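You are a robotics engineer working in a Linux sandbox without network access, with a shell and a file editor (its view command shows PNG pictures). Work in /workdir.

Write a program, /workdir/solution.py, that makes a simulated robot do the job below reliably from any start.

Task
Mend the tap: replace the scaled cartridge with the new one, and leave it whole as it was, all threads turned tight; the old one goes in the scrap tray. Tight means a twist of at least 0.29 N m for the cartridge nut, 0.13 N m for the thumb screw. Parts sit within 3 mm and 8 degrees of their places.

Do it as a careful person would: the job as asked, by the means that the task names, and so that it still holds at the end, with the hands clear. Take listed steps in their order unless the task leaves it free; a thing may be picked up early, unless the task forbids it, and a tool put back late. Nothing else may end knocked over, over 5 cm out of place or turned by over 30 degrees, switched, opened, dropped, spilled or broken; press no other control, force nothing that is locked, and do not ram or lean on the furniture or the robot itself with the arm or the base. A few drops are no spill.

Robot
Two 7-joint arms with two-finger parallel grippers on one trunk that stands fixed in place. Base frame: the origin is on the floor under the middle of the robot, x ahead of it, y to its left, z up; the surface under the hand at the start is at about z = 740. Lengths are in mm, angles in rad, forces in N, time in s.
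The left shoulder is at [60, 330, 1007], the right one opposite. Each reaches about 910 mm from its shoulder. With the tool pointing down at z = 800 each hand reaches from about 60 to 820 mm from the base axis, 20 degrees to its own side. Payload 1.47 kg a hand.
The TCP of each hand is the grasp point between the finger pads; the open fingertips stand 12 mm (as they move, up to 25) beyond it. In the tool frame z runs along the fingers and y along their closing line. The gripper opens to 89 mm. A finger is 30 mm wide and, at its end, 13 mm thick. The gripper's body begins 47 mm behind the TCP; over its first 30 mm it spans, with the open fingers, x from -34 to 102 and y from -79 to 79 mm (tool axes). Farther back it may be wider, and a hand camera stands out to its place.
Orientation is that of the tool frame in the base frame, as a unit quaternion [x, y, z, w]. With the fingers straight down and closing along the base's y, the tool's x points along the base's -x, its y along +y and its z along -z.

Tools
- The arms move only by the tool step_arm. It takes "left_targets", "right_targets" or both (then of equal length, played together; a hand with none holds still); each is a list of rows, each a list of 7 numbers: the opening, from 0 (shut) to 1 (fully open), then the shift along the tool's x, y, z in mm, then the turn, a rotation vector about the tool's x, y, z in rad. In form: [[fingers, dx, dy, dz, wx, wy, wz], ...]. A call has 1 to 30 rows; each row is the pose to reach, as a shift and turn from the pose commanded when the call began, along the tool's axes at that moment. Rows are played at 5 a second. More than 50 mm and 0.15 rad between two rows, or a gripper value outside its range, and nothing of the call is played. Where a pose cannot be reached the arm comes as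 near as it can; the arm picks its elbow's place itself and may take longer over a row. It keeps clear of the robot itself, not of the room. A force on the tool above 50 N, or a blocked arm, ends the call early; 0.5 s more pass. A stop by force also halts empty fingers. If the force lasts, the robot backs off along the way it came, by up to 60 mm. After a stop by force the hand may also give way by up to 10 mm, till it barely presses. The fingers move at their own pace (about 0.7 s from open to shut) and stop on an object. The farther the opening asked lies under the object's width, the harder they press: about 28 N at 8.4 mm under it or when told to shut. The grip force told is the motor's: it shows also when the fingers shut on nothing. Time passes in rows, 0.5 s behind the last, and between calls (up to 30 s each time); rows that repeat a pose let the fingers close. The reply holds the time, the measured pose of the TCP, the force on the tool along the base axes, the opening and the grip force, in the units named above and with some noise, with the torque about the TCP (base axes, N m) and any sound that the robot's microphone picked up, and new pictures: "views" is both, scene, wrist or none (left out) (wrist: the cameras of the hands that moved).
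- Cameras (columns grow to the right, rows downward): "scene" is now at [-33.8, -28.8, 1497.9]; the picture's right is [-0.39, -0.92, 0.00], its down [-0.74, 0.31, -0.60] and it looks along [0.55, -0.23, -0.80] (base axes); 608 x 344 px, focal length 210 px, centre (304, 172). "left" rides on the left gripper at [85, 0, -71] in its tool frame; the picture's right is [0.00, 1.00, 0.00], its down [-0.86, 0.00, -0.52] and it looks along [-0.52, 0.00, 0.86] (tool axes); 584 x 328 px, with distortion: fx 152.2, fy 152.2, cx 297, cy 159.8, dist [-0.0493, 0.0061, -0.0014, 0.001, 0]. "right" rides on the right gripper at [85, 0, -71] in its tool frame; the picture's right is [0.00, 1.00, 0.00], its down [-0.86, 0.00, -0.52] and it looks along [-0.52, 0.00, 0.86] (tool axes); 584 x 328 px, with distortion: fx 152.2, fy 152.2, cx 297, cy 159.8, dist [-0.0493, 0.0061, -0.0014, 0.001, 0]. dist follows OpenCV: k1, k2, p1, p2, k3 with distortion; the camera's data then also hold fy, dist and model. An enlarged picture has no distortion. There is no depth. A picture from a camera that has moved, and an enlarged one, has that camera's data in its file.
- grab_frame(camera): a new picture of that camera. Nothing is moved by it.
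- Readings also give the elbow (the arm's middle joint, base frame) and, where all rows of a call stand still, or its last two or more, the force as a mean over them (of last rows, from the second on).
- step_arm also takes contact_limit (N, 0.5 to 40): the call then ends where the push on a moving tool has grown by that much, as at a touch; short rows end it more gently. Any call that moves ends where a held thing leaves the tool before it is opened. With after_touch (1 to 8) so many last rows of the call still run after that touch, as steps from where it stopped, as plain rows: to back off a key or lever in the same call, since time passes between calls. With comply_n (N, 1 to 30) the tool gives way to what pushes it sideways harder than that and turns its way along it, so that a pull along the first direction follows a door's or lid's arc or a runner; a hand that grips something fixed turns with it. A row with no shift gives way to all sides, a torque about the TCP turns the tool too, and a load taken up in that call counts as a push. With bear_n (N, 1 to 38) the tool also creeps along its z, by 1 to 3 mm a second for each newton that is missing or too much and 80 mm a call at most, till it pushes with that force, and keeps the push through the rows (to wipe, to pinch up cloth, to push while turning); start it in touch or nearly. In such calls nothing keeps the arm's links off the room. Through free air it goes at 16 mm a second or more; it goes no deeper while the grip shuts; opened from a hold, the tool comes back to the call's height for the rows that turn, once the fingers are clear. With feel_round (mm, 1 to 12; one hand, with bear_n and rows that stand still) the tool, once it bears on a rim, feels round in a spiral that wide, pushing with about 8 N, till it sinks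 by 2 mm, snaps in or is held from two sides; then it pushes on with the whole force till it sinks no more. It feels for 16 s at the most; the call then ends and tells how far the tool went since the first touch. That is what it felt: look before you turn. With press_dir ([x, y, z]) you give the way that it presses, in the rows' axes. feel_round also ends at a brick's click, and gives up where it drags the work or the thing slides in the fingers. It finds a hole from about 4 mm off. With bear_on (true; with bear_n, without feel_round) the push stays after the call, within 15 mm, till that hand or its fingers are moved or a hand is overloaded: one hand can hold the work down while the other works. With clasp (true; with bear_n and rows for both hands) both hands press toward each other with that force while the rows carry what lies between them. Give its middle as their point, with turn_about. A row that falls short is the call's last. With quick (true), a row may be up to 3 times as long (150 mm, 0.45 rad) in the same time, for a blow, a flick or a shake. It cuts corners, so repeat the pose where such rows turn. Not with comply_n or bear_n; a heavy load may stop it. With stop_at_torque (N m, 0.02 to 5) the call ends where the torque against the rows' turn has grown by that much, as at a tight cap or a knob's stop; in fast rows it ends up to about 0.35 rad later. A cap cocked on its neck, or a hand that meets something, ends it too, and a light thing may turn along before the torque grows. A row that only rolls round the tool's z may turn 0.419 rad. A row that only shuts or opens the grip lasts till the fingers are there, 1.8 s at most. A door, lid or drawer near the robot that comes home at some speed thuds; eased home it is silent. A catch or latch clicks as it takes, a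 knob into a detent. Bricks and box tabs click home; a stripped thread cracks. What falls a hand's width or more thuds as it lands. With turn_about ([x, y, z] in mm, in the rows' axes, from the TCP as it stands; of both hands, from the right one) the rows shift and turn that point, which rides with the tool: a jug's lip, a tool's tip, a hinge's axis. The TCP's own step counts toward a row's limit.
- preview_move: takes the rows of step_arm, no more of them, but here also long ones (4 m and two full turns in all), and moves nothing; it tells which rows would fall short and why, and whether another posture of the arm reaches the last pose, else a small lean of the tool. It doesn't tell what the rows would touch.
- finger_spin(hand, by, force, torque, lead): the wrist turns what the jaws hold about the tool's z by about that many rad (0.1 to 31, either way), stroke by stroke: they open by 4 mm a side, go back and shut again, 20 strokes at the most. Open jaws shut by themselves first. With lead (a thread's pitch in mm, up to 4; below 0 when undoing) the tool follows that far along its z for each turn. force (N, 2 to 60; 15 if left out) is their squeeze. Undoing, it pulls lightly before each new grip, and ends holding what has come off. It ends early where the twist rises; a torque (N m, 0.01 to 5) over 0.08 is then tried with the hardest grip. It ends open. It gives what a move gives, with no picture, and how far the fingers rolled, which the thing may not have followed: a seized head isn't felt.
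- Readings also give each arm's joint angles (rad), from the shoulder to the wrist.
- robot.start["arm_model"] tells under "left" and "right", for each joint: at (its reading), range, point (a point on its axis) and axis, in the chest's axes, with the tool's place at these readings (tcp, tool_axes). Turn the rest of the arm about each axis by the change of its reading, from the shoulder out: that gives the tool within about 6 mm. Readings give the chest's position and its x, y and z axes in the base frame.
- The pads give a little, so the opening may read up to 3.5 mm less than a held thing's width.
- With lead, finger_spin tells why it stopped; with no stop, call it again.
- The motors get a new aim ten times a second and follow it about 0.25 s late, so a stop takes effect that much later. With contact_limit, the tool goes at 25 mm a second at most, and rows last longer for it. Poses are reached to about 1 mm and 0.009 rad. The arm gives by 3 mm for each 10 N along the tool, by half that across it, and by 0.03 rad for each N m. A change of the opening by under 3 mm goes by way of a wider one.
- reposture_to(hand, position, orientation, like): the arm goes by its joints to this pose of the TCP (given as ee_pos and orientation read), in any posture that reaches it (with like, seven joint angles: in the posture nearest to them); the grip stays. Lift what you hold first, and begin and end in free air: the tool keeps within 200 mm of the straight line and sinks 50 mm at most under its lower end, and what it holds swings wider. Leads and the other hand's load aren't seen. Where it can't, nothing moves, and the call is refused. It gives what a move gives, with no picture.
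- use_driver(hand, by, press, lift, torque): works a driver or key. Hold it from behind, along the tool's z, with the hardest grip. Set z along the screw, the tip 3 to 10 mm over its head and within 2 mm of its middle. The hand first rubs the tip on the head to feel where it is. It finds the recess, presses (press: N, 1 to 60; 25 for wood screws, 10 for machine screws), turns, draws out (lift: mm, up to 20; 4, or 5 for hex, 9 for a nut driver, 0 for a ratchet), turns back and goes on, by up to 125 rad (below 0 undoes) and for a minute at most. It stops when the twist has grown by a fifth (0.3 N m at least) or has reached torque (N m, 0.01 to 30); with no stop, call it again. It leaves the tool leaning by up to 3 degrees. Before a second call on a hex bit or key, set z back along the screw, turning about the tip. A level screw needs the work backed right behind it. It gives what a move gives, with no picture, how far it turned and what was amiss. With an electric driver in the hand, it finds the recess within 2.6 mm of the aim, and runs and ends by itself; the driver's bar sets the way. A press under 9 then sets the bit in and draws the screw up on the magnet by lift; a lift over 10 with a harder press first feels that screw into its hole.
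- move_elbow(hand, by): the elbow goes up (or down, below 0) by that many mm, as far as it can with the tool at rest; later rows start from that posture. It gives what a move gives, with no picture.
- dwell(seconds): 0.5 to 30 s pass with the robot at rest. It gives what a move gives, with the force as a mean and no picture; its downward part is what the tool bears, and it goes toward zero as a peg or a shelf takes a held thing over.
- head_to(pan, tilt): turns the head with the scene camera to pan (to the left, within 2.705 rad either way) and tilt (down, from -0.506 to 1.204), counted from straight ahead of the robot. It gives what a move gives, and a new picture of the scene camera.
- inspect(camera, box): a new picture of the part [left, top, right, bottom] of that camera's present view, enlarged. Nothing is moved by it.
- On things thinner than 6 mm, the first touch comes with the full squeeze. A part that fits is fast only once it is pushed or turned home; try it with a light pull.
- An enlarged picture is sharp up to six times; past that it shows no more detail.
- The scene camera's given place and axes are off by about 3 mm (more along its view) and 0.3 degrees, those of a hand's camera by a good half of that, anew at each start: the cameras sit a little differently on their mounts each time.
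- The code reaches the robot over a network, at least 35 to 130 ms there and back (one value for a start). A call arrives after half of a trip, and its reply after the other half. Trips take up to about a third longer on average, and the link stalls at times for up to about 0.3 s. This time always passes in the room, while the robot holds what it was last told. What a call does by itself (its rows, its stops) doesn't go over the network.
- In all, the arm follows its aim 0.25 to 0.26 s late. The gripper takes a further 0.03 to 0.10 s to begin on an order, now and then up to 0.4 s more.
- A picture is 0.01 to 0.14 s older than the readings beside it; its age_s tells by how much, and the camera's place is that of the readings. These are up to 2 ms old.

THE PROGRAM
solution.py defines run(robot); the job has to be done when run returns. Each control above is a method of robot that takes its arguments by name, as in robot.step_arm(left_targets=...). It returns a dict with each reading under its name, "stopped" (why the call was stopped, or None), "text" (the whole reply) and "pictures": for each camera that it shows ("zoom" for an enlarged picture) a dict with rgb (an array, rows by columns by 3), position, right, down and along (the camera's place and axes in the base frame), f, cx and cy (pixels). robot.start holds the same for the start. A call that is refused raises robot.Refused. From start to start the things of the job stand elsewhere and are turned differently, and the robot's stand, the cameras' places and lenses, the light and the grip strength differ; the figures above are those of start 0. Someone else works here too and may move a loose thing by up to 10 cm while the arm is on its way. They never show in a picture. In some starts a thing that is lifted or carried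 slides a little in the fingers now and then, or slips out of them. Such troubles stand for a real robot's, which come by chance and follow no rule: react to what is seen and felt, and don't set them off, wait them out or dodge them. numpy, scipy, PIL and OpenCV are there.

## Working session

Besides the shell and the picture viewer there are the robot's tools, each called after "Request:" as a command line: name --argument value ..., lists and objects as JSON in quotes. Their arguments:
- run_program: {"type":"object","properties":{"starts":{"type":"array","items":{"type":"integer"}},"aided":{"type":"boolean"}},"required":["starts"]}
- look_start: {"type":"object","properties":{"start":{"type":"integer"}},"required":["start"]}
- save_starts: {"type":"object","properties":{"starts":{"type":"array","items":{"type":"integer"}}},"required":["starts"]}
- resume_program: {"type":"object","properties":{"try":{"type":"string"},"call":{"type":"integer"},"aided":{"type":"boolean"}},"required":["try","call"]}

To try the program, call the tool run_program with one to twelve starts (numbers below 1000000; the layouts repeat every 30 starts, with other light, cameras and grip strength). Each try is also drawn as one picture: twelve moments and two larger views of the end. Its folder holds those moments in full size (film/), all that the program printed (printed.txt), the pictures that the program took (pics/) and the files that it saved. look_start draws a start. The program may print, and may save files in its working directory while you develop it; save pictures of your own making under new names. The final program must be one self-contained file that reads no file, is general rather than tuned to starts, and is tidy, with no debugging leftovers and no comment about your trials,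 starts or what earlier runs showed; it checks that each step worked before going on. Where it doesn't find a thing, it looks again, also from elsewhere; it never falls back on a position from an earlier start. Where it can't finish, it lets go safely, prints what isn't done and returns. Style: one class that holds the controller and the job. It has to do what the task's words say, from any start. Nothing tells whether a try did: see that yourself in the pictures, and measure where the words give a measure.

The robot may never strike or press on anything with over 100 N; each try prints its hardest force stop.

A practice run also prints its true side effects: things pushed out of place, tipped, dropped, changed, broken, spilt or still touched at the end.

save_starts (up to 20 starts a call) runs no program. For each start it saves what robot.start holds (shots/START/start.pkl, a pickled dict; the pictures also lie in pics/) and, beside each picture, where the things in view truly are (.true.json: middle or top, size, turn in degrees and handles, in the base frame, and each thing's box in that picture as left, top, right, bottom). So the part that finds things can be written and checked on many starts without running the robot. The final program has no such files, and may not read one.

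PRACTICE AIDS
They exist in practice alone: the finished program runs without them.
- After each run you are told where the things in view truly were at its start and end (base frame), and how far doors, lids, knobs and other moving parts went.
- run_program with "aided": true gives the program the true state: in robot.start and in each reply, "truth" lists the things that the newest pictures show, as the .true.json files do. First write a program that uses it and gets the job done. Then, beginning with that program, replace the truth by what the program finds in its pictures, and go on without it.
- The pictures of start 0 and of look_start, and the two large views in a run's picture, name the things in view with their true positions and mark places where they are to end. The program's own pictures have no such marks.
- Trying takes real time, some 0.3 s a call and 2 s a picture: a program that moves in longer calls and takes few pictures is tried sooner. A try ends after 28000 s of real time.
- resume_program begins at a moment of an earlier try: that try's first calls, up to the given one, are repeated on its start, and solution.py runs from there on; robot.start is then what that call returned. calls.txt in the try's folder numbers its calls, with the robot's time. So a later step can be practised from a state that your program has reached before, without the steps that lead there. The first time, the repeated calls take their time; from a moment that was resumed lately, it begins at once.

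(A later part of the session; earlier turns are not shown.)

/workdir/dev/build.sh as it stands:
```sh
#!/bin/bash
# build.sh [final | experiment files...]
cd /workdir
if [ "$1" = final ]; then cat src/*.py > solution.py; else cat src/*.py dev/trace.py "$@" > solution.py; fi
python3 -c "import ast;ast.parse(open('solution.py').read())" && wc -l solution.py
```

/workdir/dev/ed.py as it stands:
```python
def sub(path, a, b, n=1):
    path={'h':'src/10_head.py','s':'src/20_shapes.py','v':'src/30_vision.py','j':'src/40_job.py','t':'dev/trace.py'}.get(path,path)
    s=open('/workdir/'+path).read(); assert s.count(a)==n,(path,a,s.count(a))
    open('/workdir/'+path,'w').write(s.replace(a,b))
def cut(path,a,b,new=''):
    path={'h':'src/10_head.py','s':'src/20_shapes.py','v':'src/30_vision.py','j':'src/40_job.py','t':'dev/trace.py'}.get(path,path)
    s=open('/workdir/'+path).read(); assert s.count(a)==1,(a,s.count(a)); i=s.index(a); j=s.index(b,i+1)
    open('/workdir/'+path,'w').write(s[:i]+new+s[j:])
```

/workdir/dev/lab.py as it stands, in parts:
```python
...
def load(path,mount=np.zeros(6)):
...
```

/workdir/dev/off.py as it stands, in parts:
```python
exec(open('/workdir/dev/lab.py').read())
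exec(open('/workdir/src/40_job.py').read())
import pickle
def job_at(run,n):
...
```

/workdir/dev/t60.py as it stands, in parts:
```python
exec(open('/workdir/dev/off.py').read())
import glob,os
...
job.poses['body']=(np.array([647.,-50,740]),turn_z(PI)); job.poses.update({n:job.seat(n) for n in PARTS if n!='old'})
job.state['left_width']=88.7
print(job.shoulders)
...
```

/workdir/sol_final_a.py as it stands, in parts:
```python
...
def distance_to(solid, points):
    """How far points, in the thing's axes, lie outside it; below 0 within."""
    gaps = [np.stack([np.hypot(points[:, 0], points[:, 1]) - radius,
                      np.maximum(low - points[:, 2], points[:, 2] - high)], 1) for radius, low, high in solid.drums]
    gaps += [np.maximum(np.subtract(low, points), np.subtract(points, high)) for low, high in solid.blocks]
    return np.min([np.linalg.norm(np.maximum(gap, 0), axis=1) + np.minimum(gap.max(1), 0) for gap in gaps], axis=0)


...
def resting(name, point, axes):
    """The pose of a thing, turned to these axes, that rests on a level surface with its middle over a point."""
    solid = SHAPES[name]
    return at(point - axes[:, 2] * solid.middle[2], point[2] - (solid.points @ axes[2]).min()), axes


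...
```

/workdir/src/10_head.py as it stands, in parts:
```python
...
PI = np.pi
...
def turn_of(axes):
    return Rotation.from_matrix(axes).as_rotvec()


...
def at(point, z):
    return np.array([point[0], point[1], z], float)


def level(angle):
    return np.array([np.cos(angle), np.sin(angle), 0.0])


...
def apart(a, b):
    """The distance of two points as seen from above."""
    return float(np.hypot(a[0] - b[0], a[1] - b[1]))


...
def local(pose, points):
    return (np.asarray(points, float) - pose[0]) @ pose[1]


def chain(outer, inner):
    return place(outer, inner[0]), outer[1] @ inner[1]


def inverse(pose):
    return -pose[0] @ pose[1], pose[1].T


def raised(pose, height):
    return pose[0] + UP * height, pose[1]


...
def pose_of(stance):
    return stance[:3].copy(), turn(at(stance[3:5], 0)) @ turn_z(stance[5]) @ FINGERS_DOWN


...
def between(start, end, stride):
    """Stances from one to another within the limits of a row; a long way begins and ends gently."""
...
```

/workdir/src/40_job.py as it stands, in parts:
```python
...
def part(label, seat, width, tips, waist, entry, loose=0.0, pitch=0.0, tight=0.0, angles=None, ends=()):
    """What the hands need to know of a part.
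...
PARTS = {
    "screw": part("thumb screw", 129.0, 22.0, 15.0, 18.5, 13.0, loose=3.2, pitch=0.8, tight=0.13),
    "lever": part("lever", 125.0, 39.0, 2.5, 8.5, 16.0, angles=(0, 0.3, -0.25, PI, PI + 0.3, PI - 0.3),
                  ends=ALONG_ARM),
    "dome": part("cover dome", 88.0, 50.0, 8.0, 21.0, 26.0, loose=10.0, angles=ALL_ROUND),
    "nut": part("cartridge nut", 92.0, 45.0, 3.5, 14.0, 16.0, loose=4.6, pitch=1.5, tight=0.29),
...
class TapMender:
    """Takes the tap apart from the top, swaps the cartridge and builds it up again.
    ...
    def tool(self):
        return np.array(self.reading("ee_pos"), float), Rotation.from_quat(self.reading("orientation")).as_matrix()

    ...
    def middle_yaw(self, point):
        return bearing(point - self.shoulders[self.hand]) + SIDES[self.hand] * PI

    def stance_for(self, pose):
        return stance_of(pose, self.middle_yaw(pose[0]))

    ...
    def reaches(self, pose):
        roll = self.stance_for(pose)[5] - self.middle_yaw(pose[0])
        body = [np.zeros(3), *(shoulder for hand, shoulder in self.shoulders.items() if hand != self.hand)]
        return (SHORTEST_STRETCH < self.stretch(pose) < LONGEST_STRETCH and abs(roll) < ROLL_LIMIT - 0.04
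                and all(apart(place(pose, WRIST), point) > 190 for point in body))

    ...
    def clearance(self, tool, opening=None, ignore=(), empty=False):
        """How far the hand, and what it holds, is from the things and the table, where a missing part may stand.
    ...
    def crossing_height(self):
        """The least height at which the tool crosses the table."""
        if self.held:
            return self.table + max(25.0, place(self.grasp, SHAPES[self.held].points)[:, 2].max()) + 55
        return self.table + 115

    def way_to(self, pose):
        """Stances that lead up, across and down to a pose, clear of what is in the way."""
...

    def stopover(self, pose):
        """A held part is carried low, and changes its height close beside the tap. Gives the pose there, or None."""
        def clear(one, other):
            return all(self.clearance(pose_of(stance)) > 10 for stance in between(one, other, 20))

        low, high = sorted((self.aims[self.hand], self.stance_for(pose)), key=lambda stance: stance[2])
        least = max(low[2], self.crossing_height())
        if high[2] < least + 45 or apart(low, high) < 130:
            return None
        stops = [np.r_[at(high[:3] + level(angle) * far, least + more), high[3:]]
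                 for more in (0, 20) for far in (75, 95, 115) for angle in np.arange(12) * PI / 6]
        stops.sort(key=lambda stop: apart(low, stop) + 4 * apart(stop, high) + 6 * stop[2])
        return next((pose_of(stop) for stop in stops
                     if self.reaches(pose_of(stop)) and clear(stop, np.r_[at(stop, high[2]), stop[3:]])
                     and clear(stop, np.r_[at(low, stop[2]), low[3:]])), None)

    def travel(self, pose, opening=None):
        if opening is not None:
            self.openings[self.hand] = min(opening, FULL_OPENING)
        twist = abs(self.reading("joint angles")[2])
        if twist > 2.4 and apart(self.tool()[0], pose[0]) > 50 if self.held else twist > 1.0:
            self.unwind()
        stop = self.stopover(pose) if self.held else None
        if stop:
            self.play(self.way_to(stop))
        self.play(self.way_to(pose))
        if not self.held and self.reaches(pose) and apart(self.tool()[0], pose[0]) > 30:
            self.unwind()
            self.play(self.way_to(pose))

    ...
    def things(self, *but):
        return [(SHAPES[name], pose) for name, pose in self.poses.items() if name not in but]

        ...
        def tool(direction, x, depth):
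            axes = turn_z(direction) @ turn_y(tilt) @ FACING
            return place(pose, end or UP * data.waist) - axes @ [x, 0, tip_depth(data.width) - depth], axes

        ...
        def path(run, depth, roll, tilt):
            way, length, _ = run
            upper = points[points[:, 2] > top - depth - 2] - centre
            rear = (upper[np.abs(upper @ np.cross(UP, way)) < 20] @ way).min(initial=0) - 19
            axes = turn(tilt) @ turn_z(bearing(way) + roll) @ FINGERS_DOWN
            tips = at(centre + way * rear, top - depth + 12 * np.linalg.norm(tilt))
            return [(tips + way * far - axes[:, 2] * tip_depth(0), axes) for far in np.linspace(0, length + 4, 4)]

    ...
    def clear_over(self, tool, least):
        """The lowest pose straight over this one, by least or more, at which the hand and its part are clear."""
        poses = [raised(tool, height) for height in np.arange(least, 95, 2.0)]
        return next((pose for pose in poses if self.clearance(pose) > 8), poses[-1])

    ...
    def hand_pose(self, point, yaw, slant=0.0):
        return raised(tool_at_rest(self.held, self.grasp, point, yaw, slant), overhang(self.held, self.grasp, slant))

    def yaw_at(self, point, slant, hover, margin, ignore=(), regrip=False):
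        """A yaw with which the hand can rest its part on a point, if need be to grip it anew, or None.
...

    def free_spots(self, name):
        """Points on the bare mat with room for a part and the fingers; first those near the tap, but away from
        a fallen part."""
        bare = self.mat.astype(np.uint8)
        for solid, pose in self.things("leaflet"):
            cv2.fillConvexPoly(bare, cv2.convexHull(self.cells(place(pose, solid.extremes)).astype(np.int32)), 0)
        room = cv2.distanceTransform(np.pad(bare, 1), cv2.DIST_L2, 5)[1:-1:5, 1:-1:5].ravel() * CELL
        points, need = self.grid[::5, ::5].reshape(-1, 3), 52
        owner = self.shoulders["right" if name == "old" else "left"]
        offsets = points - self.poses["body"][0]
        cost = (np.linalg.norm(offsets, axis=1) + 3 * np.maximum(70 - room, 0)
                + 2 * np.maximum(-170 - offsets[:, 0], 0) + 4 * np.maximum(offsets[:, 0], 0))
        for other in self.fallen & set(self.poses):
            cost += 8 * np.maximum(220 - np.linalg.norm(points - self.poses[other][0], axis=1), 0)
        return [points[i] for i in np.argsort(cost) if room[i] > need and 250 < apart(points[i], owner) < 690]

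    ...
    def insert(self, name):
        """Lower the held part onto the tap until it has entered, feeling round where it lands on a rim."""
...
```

```bash
cd /workdir; python3 - <<'EOF'
import sys; sys.path.insert(0,'dev')
from ed import *
cut('j','    def stopover(self, pose):','    def travel(self, pose, opening=None):','''    def stopover(self, pose):
        """A held part is carried low, and changes its height close beside the tap. Its way leads over bare mat
        as far as it can, as on an edge a part would tip and roll. Gives the pose beside the tap, or None."""
        def clear(one, other):
            return all(self.clearance(pose_of(stance)) > 10 for stance in between(one, other, 20))

        def cost(stop):
            corners = high, np.r_[at(stop, high[2]), stop[3:]], stop, np.r_[at(low, stop[2]), stop[3:]]
            track = np.array([at(stance, self.table + 20) for one, other in zip(corners, corners[1:])
                              for stance in between(one, other, 30)])
            gaps = np.min([distance_to(solid, local(its, track)) for solid, its in self.things()], axis=0)
            return (apart(low, stop) + 3 * apart(stop, high) + 6 * stop[2]
                    + 45 * np.sum(gaps < PARTS[self.held].width / 2 + 3))

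        low, high = sorted((self.aims[self.hand], self.stance_for(pose)), key=lambda stance: stance[2])
        least = max(low[2], self.crossing_height())
        if high[2] < least + 45 or apart(low, high) < 130:
            return None
        stops = [np.r_[at(high[:3] + level(angle) * far, least + more), high[3:]]
                 for more in (0, 20) for far in (75, 100, 120) for angle in np.arange(12) * PI / 6]
        return next((pose_of(stop) for stop in sorted(stops, key=cost)
                     if self.reaches(pose_of(stop)) and clear(stop, np.r_[at(stop, high[2]), stop[3:]])
                     and clear(stop, np.r_[at(low, stop[2]), low[3:]])), None)

''')
EOF
git diff --stat 2>/dev/null; diff src_bak10/40_job.py src/40_job.py
cat > dev/t61.py <<'EOF'
exec(open('/workdir/dev/off.py').read())
import glob,time,re
np.set_printoptions(precision=0,suppress=True,linewidth=200)
ns={}
old=open('/workdir/src_bak10/40_job.py').read()
body=old[old.index('    def stopover'):old.index('    def travel(')]
import textwrap; exec(textwrap.dedent(body).replace('def stopover','def old_stopover'))
# every in-hand picture taken over the tap gives a real state; the target is where the part lay just before
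for run in sorted(glob.glob('/workdir/runs/037_*'))[:12]:
    run=run.split('/')[-1]; lastpose={}; out=[]
    for f in sorted(glob.glob(f'/workdir/runs/{run}/v*.json')):
        d=json.load(open(f)); 
        if 'body' not in d['poses']: continue
        for k,(p,r) in d['poses'].items(): lastpose[k]=np.array(p)
        tap=np.array(d['poses']['body'][0]); h=d['held']
        if h in('nut','dome','screw','new','lever') and apart(d['tcp'],tap)<10 and apart(lastpose[h],tap)>60:
            job=job_at(run,int(f[-8:-5])); tool=job.tool()
            job.aims['left']=job.stance_for((at(lastpose[h],lastpose[h][2]+60),tool[1])); job.girth=0
            t0=time.process_time(); a=job.stopover(tool); t1=time.process_time(); b=old_stopover(job,tool)
            out.append('%s %s: %s>%s %.1fs'%(h,(lastpose[h]-tap)[:2],b and (b[0]-tap),a and (a[0]-tap),t1-t0))
            lastpose[h]=tap
    print(run[4:],' | '.join(out))
EOF
python3 dev/t61.py | sed 's/\. /,/g; s/\.\]/]/g; s/  */ /g'
```

```text
249c249,250
<         """A held part is carried low, and changes its height close beside the tap. Gives the pose there, or None."""
---
>         """A held part is carried low, and changes its height close beside the tap. Its way leads over bare mat
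>         as far as it can, as on an edge a part would tip and roll. Gives the pose beside the tap, or None."""
252a254,261
>         def cost(stop):
>             corners = high, np.r_[at(stop, high[2]), stop[3:]], stop, np.r_[at(low, stop[2]), stop[3:]]
>             track = np.array([at(stance, self.table + 20) for one, other in zip(corners, corners[1:])
>                               for stance in between(one, other, 30)])
>             gaps = np.min([distance_to(solid, local(its, track)) for solid, its in self.things()], axis=0)
>             return (apart(low, stop) + 3 * apart(stop, high) + 6 * stop[2]
>                     + 45 * np.sum(gaps < PARTS[self.held].width / 2 + 3))
> 
258,260c267,268
<                  for more in (0, 20) for far in (75, 95, 115) for angle in np.arange(12) * PI / 6]
<         stops.sort(key=lambda stop: apart(low, stop) + 4 * apart(stop, high) + 6 * stop[2])
<         return next((pose_of(stop) for stop in stops
---
>                  for more in (0, 20) for far in (75, 100, 120) for angle in np.arange(12) * PI / 6]
>         return next((pose_of(stop) for stop in sorted(stops, key=cost)
start121 new [-24,254]: [ 1, 75,103]>[ 1,100,103] 0.1s | nut [-179, 1]: None>None 1.1s | dome [-150, -90]: [-48,-81, 86]>[ -60,-103, 86] 0.1s | lever [-148, 90]: [-47, 81, 82]>[-104, 59, 102] 0.1s | screw [-37,151]: [ 1,75,94]>[ 1,100, 94] 0.1s
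start122 new [-136, 147]: [-37, 65,101]>[ 0,100,101] 0.2s | nut [-165, -60]: [-37,-65, 82]>[-103, -60, 82] 0.1s | dome [-165, 60]: [-57, 99, 86]>[-60,103, 86] 0.1s | lever [-104,-135]: [-48,-83, 81]>[ -60,-105, 81] 0.1s | screw [-156, 209]: [-38, 66, 95]>[-61,105, 95] 0.1s
start123 new [ 4,246]: [ -1, 76,102]>[ 85, 51,102] 0.1s | nut [-165, -74]: [-38,-65, 82]>[-105, -60, 82] 0.1s | dome [-151, 90]: [-48, 82, 86]>[-60,104, 86] 0.1s | lever [ -60,-151]: [-47,-82, 85]>[ 0,-120, 85] 0.1s | screw [-138, 217]: [-37, 64, 95]>[-104, 59, 95] 0.1s
start124 new [ 69,312]: [ -2, 77,102]>[ 58,105,102] 0.1s | nut [-178, 14]: [-57,100,102]>[-60,104,102] 0.4s | dome [-150, -90]: [-47,-82, 86]>[ -60,-104, 86] 0.1s | lever [-134, 105]: [-47, 83, 83]>[-59,105, 83] 0.1s | screw [-91,231]: [-38, 66, 95]>[-61,105, 95] 0.1s
start125 new [-63,256]: [ -1, 75,102]>[-61,104,102] 0.1s | nut [-166, -62]: [-38,-65, 82]>[-104, -60, 82] 0.1s | dome [-134, 105]: [-47, 82, 85]>[-59,104, 85] 0.1s | lever [ -29,-135]: [-48,-82, 81]>[ -1,-120, 81] 0.1s | screw [-83,225]: [-37, 65, 95]>[-59,104, 95] 0.2s
start126 new [-67,257]: [ 1, 75,103]>[ 88, 50,103] 0.2s | nut [-166, 59]: [-38, 66, 84]>[-105, 61, 84] 0.1s | dome [-162, -75]: [-48,-83, 86]>[ -1,-121, 86] 0.2s | lever [ -59,-150]: [-45,-83, 82]>[ 3,-120, 82] 0.1s | screw [-12,418]: [-1,76,94]>[ 59,105, 94] 0.2s
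start127 new [ 18,392]: [ 0, 76,102]>[104, 61,102] 0.2s | nut [-165, -45]: [-37,-66, 82]>[-103, -61, 82] 0.1s | dome [-165, 45]: [-59, 98,106]>[-62,103,106] 0.6s | lever [-104,-135]: [-48,-83, 82]>[ -60,-104, 82] 0.1s | screw [-80,146]: [-37, 65, 95]>[-50, 87, 95] 0.1s
start128 new [ 67,375]: [ 0, 75,102]>[ 75, 0,102] 0.2s | nut [-165, -60]: [-37,-65, 83]>[-103, -60, 83] 0.1s | dome [-150, 90]: [-47, 82, 87]>[-60,103, 87] 0.1s | lever [-103,-136]: [-48,-82, 81]>[ -60,-104, 81] 0.2s | screw [-122, 202]: [-38, 65, 96]>[-61,104, 96] 0.1s
start129 new [-25,317]: [ -0, 75,102]>[ 86, 50,102] 0.1s | nut [-165, -75]: [-38,-63, 82]>[-104, -58, 82] 0.1s | dome [-149, 90]: [-47, 83, 86]>[-60,105, 86] 0.1s | lever [ -44,-152]: [-47,-82, 82]>[ 0,-119, 82] 0.1s | screw [-60,200]: [-37, 65, 95]>[ 0,100, 95] 0.1s
start2012 new [-136, 146]: [-38, 64,102]>[ -0, 99,102] 0.1s | nut [-165, -60]: [-38,-65, 83]>[-104, -60, 83] 0.1s | dome [-165, 59]: [-58, 99, 86]>[-60,103, 86] 0.1s | lever [-104,-135]: [-47,-82, 82]>[ -59,-104, 82] 0.1s | screw [-156, 209]: [-38, 65, 95]>[-60,104, 95] 0.1s
start2021 new [-97,387]: [-65, 37,122]>[-104, 60, 102] 0.2s | nut [-165, -60]: [-37,-66, 81]>[-104, -61, 81] 0.1s | dome [-150, 90]: [-48, 82, 85]>[-104, 60, 105] 0.1s | lever [-104,-135]: [-48,-82, 82]>[ -1,-120, 82] 0.1s | screw [-44,178]: [ 0,75,95]>[ 0,100, 95] 0.1s
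start2023 new [-128, 317]: [-37, 65,102]>[ 0,120,102] 0.1s | nut [-179, -1]: None>None 1.2s | dome [-151, 89]: [-48, 81, 86]>[-61,103, 86] 0.1s | lever [-149, -90]: [-47,-82, 82]>[ -60,-104, 82] 0.1s | screw [-148, 215]: [-38, 65, 95]>[-61,104, 95] 0.1s
```

```bash
cd /workdir; cat > dev/t62.py <<'EOF'
exec(open('/workdir/src/10_head.py').read())
rng=np.random.default_rng(1); bad=0; n=0
for i in range(30000):
    a=np.r_[rng.normal(0,100,3),rng.normal(0,rng.choice([0,0.01,0.3,0.7]),2),rng.uniform(-3,6)]
    ch=np.r_[rng.normal(0,rng.choice([0,0.002,1,20,200]),2),rng.normal(0,rng.choice([0,1,4,15,100])),rng.normal(0,rng.choice([0,0,0.01,0.5]),2),rng.normal(0,rng.choice([0,0.1,0.4,3]))]
    if np.hypot(*a[3:5])>1.5 or np.hypot(*(a+ch)[3:5])>1.5: continue
    st=[a]+between(a,a+ch,rng.choice([3,5,20,30,40,45])); n+=1
    P=[pose_of(s) for s in st[:4]+st[-3:]] if len(st)>7 else [pose_of(s) for s in st]
    for k,(A,B) in enumerate(zip(P,P[1:])):
        if len(st)>7 and k==3: continue
        w=turn_of(A[1].T@B[1]); s=np.linalg.norm(A[0]-B[0])
        if not((s<=50 and np.linalg.norm(w)<=0.15) or (s<1.5 and np.hypot(*w[:2])<0.01 and abs(w[2])<0.419)):
            bad+=1; print(a,ch,k,s,w); break
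    if bad>5: break
print(n,bad)
EOF
python3 dev/t62.py
```

```text
28834 0
```

```bash
cd /workdir; sed -i 's/            return (apart(low, stop) + 3 \* apart(stop, high) + 6 \* stop\[2\]$/            return (apart(low, stop) + 3 * apart(stop, high) + 1.5 * abs(stop[0] - high[0]) + 6 * stop[2]/' src/40_job.py; grep -n "1.5 \* abs(stop" src/40_job.py
cat > dev/t63.py <<'EOF'
exec(open('/workdir/dev/off.py').read())
import glob,time,textwrap
np.set_printoptions(precision=0,suppress=True,linewidth=200)
src=open('/workdir/src/40_job.py').read(); old=open('/workdir/src_bak10/40_job.py').read()
def meth(text,name,nxt): 
    ns={}; exec(textwrap.dedent(text[text.index('    def '+name+'('):text.index('    def '+nxt+'(')]),globals(),ns); return ns[name]
old_stop=meth(old,'stopover','travel'); new_stop=meth(src,'stopover','travel')
def variant(extra): return meth(src.replace("        for other in self.fallen & set(self.poses):","        cost += "+extra+"\n        for other in self.fallen & set(self.poses):"),'free_spots','is_bare')
V={'old':(old_stop,variant('0')),'stop':(new_stop,variant('0')),
   'line':(new_stop,variant('4*np.maximum(45-np.abs(offsets[:,1]),0)')),
   'lever':(new_stop,variant('2*(name=="lever")*np.maximum(235-np.linalg.norm(offsets,axis=1),0)')),
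   'both':(new_stop,variant('4*np.maximum(45-np.abs(offsets[:,1]),0)+2*(name=="lever")*np.maximum(235-np.linalg.norm(offsets,axis=1),0)'))}
tot={k:0 for k in V}; seen=set()
for run in sorted(glob.glob('/workdir/runs/03[267]_*')):
    run=run.split('/')[-1]; lay=int(run.split('start')[1])%30
    if lay in seen: continue
    grasps={}; n0=None
    for f in sorted(glob.glob(f'/workdir/runs/{run}/v*.json')):
        d=json.load(open(f)); h=d['held']
        if h and h not in grasps: grasps[h]=(tuple(np.array(x) for x in d['grasp']),d['width'])
        if h=='screw' and n0 is None: n0=int(f[-8:-5])
    if n0 is None or not {'lever','dome','nut'}<=set(grasps): continue
    seen.add(lay); line=''
    for key,(stop,spots) in V.items():
        TapMender.stopover=stop; TapMender.free_spots=spots
        job=job_at(run,n0); job.held=None; tap=job.poses['body'][0]; line+=' | '+key; risk=0
        for name in ('lever','dome','nut'):
            seat=job.poses.pop(name); job.held=name; job.grasp,job.state['left_width']=grasps[name]
            tool=chain(raised(seat,0),inverse(job.grasp)) if name=='lever' else job.hand_pose(seat[0],job.middle_yaw(tap)+(2.4 if name=='nut' else 0))
            tool=job.clear_over(tool,15); job.aims['left']=job.stance_for(tool); tried=[]
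            for point in job.free_spots(name):
                if any(apart(point,o)<35 for o in tried): continue
                tried.append(point); yaw=job.yaw_at(point,0,14,10)
                if yaw is not None: break
            goal=raised(job.hand_pose(point,yaw),50); s=job.stopover(goal); st=[]
            if s: st=job.way_to(s); job.aims['left']=st[-1]
            st+=job.way_to(goal)
            track=np.array([at(x,job.table+20) for x in st]); z=np.array([x[2]-job.table for x in st])
            gaps=np.min([distance_to(so,local(p,track)) for so,p in job.things()],axis=0)
            r=np.where(gaps<25,1,0.12)*np.where(z>130,2,1)*np.clip(150/(track[:,0]-tap[0]+240),0.4,2.5)*(np.hypot(*(track-tap)[:,:2].T)>12)
            risk+=r.sum()*{'lever':0.1,'dome':0.35,'nut':1}[name]
            job.poses[name]=resting(name,point,job.hand_pose(point,yaw)[1]@job.grasp[1]); job.held=None
            line+=' %d,%d%s'%(*(point-tap)[:2],'' if s else '!')
        line+=' =%.0f'%risk; tot[key]+=risk
    print(lay,line,flush=True)
print(tot)
EOF
timeout 560 python3 dev/t63.py
```

```text
259:            return (apart(low, stop) + 3 * apart(stop, high) + 1.5 * abs(stop[0] - high[0]) + 6 * stop[2]
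20  | old -150,-90 -165,45 -135,-180 =32 | stop -150,-90 -165,45 -135,-180 =17 | line -150,-90 -165,45 -135,-180 =17 | lever -105,-210 -150,-90 -165,45 =14 | both -105,-210 -150,-90 -165,45 =14
21  | old -105,-135 -165,-60 -165,45 =27 | stop -105,-135 -165,-60 -165,45 =15 | line -105,-135 -165,-60 -165,45 =15 | lever -150,-180 -150,-90 -165,45 =15 | both -150,-180 -150,-90 -165,45 =15
22  | old -135,105 -105,-135 -165,-60 =24 | stop -135,105 -105,-135 -165,-60 =13 | line -135,105 -105,-135 -165,-60 =13 | lever -165,-165 -135,105 -165,-75 =13 | both -165,-165 -135,105 -165,-75 =13
23  | old -105,-135 -165,45 -165,-60 =28 | stop -105,-135 -165,45 -165,-60 =14 | line -105,-135 -165,45 -165,-60 =14 | lever -165,-165 -165,-75 -165,45 =13 | both -165,-165 -165,-75 -165,45 =13
24  | old -150,90 -165,-60 -90,-225 =25 | stop -150,90 -165,-60 -90,-225 =13 | line -150,90 -165,-60 -90,-225 =13 | lever -165,165 -165,60 -165,-60 =17 | both -165,165 -165,60 -165,-60 =17
25  | old -150,-90 -165,75 -135,-180 =28 | stop -150,-90 -165,75 -135,-180 =12 | line -150,-90 -165,75 -135,-180 =12 | lever -150,-180 -150,-90 -165,75 =11 | both -150,-180 -150,-90 -165,75 =11
26  | old -105,-135 -150,90 -165,-45 =28 | stop -105,-135 -150,90 -165,-45 =13 | line -105,-135 -150,90 -165,-45 =13 | lever -150,-180 -150,90 -150,-90 =12 | both -150,-180 -150,-90 -150,90 =11
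27  | old -105,-135 -165,75 -165,-60 =28 | stop -105,-135 -165,75 -165,-60 =14 | line -105,-135 -165,75 -165,-60 =14 | lever -150,-180 -150,-89 -165,75 =13 | both -150,-180 -150,-89 -165,75 =13
28  | old -30,-135 -165,60 -165,-60 =24 | stop -30,-135 -165,60 -165,-60 =14 | line -30,-135 -165,60 -165,-60 =14 | lever -105,-210 -30,-135 -150,-90 =13 | both -105,-210 -30,-135 -150,-90 =13
29  | old -105,-135 -150,90 -165,-60 =27 | stop -105,-135 -150,90 -165,-60 =10 | line -105,-135 -150,90 -165,-60 =10 | lever -150,-180 -150,-90 -150,90 =9 | both -150,-180 -150,90 -150,-90 =10
0  | old -105,-135 -165,75 -165,-59 =26 | stop -105,-135 -165,75 -165,-59 =14 | line -105,-135 -165,75 -165,-59 =14 | lever -165,-165 -165,75 -165,-74 =14 | both -165,-165 -165,75 -165,-74 =14
1  | old -150,-89 -150,90 -180,0 =18 | stop -150,-89 -150,90 -180,0 =15 | line -150,-89 -150,90 -165,-165 =12 | lever -165,-165 -150,90 -165,-75 =12 | both -165,-165 -150,90 -165,-75 =12
2  | old -105,-135 -165,60 -165,-60 =29 | stop -105,-135 -165,60 -165,-60 =13 | line -105,-135 -165,60 -165,-60 =13 | lever -150,-180 -150,-90 -165,60 =10 | both -150,-180 -150,-90 -165,60 =10
3  | old -60,-150 -150,90 -165,-75 =25 | stop -60,-150 -150,90 -165,-75 =12 | line -60,-150 -150,90 -165,-75 =12 | lever -150,-180 -60,-150 -150,90 =10 | both -150,-180 -60,-150 -150,90 =10
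4  | old -135,105 -150,-90 -165,30 =26 | stop -135,105 -150,-90 -165,30 =13 | line -135,105 -150,-90 -165,30 =13 | lever -165,-150 -135,105 -165,-60 =12 | both -165,-150 -135,105 -165,-60 =12
5  | old -30,-135 -135,105 -165,-60 =28 | stop -30,-135 -135,105 -165,-60 =14 | line -30,-135 -135,105 -165,-60 =14 | lever -105,-209 -30,-135 -135,105 =9 | both -105,-209 -30,-135 -135,105 =9
6  | old -60,-150 -165,-75 -165,60 =23 | stop -60,-150 -165,-75 -165,60 =13 | line -60,-150 -165,-75 -165,60 =13 | lever -150,-180 -60,-150 -150,-90 =11 | both -150,-180 -60,-150 -150,-90 =11
7  | old -105,-135 -165,45 -165,-59 =27 | stop -105,-135 -165,45 -165,-59 =14 | line -105,-135 -165,45 -165,-59 =14 | lever -150,-180 -150,-90 -165,45 =15 | both -150,-180 -150,-90 -165,45 =15
8  | old -105,-135 -150,90 -165,-45 =28 | stop -105,-135 -150,90 -165,-45 =14 | line -105,-135 -150,90 -165,-45 =14 | lever -105,-210 -150,90 -150,-90 =12 | both -105,-210 -150,-90 -150,90 =10
9  | old -45,-150 -150,90 -165,-75 =29 | stop -45,-150 -150,90 -165,-75 =12 | line -45,-150 -150,90 -165,-75 =12 | lever -105,-210 -15,-135 -150,-90 =11 | both -105,-210 -15,-135 -150,90 =9
11  | old -105,-135 -150,90 -165,-60 =28 | stop -105,-135 -150,90 -165,-60 =12 | line -105,-135 -150,90 -165,-60 =12 | lever -150,-180 -150,90 -150,-90 =10 | both -150,-180 -150,90 -150,-90 =10
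13  | old -150,90 -150,-90 -180,0 =16 | stop -150,90 -150,-90 -180,0 =15 | line -150,90 -150,-90 15,135 =8 | lever -165,-150 -150,90 -165,-60 =12 | both -165,-150 -150,90 -165,-60 =12
{'old': np.float64(572.4188732437127), 'stop': np.float64(295.0481412190454), 'line': np.float64(285.67924961588244), 'lever': np.float64(268.856160861764), 'both': np.float64(264.65650512865165)}
```

```bash
cd /workdir; python3 - <<'EOF'
import sys; sys.path.insert(0,'dev')
from ed import *
sub('j','''first those near the tap, but away from
        a fallen part."""''','''first those near the tap, but not past
        its spout, and away from a fallen part."""''',1)
sub('j','''        cost = (np.linalg.norm(offsets, axis=1) + 3 * np.maximum(70 - room, 0)
''','''        cost = (np.linalg.norm(offsets, axis=1) + 3 * np.maximum(70 - room, 0) + 4 * np.maximum(45 - abs(offsets[:, 1]), 0)
''',1)
s=open('src/40_job.py').read()
s=s.replace('''        cost = (np.linalg.norm(offsets, axis=1) + 3 * np.maximum(70 - room, 0) + 4 * np.maximum(45 - abs(offsets[:, 1]), 0)
                + 2 * np.maximum(-170 - offsets[:, 0], 0) + 4 * np.maximum(offsets[:, 0], 0))
''','''        cost = (np.hypot(ahead, aside) + 3 * np.maximum(70 - room, 0) + 4 * np.maximum(45 - np.abs(aside), 0)
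                + 2 * np.maximum(-170 - ahead, 0) + 4 * np.maximum(ahead, 0))
''').replace('''        offsets = points - self.poses["body"][0]
        cost = (np.hypot''','''        ahead, aside, _ = (points - self.poses["body"][0]).T
        cost = (np.hypot''')
open('src/40_job.py','w').write(s)
EOF
grep -n "def free_spots" -A16 src/40_job.py; awk 'length>120' src/*.py; dev/build.sh
```

```text
872:    def free_spots(self, name):
873-        """Points on the bare mat with room for a part and the fingers; first those near the tap, but not past
874-        its spout, and away from a fallen part."""
875-        bare = self.mat.astype(np.uint8)
876-        for solid, pose in self.things("leaflet"):
877-            cv2.fillConvexPoly(bare, cv2.convexHull(self.cells(place(pose, solid.extremes)).astype(np.int32)), 0)
878-        room = cv2.distanceTransform(np.pad(bare, 1), cv2.DIST_L2, 5)[1:-1:5, 1:-1:5].ravel() * CELL
879-        points, need = self.grid[::5, ::5].reshape(-1, 3), 52
880-        owner = self.shoulders["right" if name == "old" else "left"]
881-        ahead, aside, _ = (points - self.poses["body"][0]).T
882-        cost = (np.hypot(ahead, aside) + 3 * np.maximum(70 - room, 0) + 4 * np.maximum(45 - np.abs(aside), 0)
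883-                + 2 * np.maximum(-170 - ahead, 0) + 4 * np.maximum(ahead, 0))
884-        for other in self.fallen & set(self.poses):
885-            cost += 8 * np.maximum(220 - np.linalg.norm(points - self.poses[other][0], axis=1), 0)
886-        return [points[i] for i in np.argsort(cost) if room[i] > need and 250 < apart(points[i], owner) < 690]
887-
888-    def is_bare(self, points):
2016 solution.py
```

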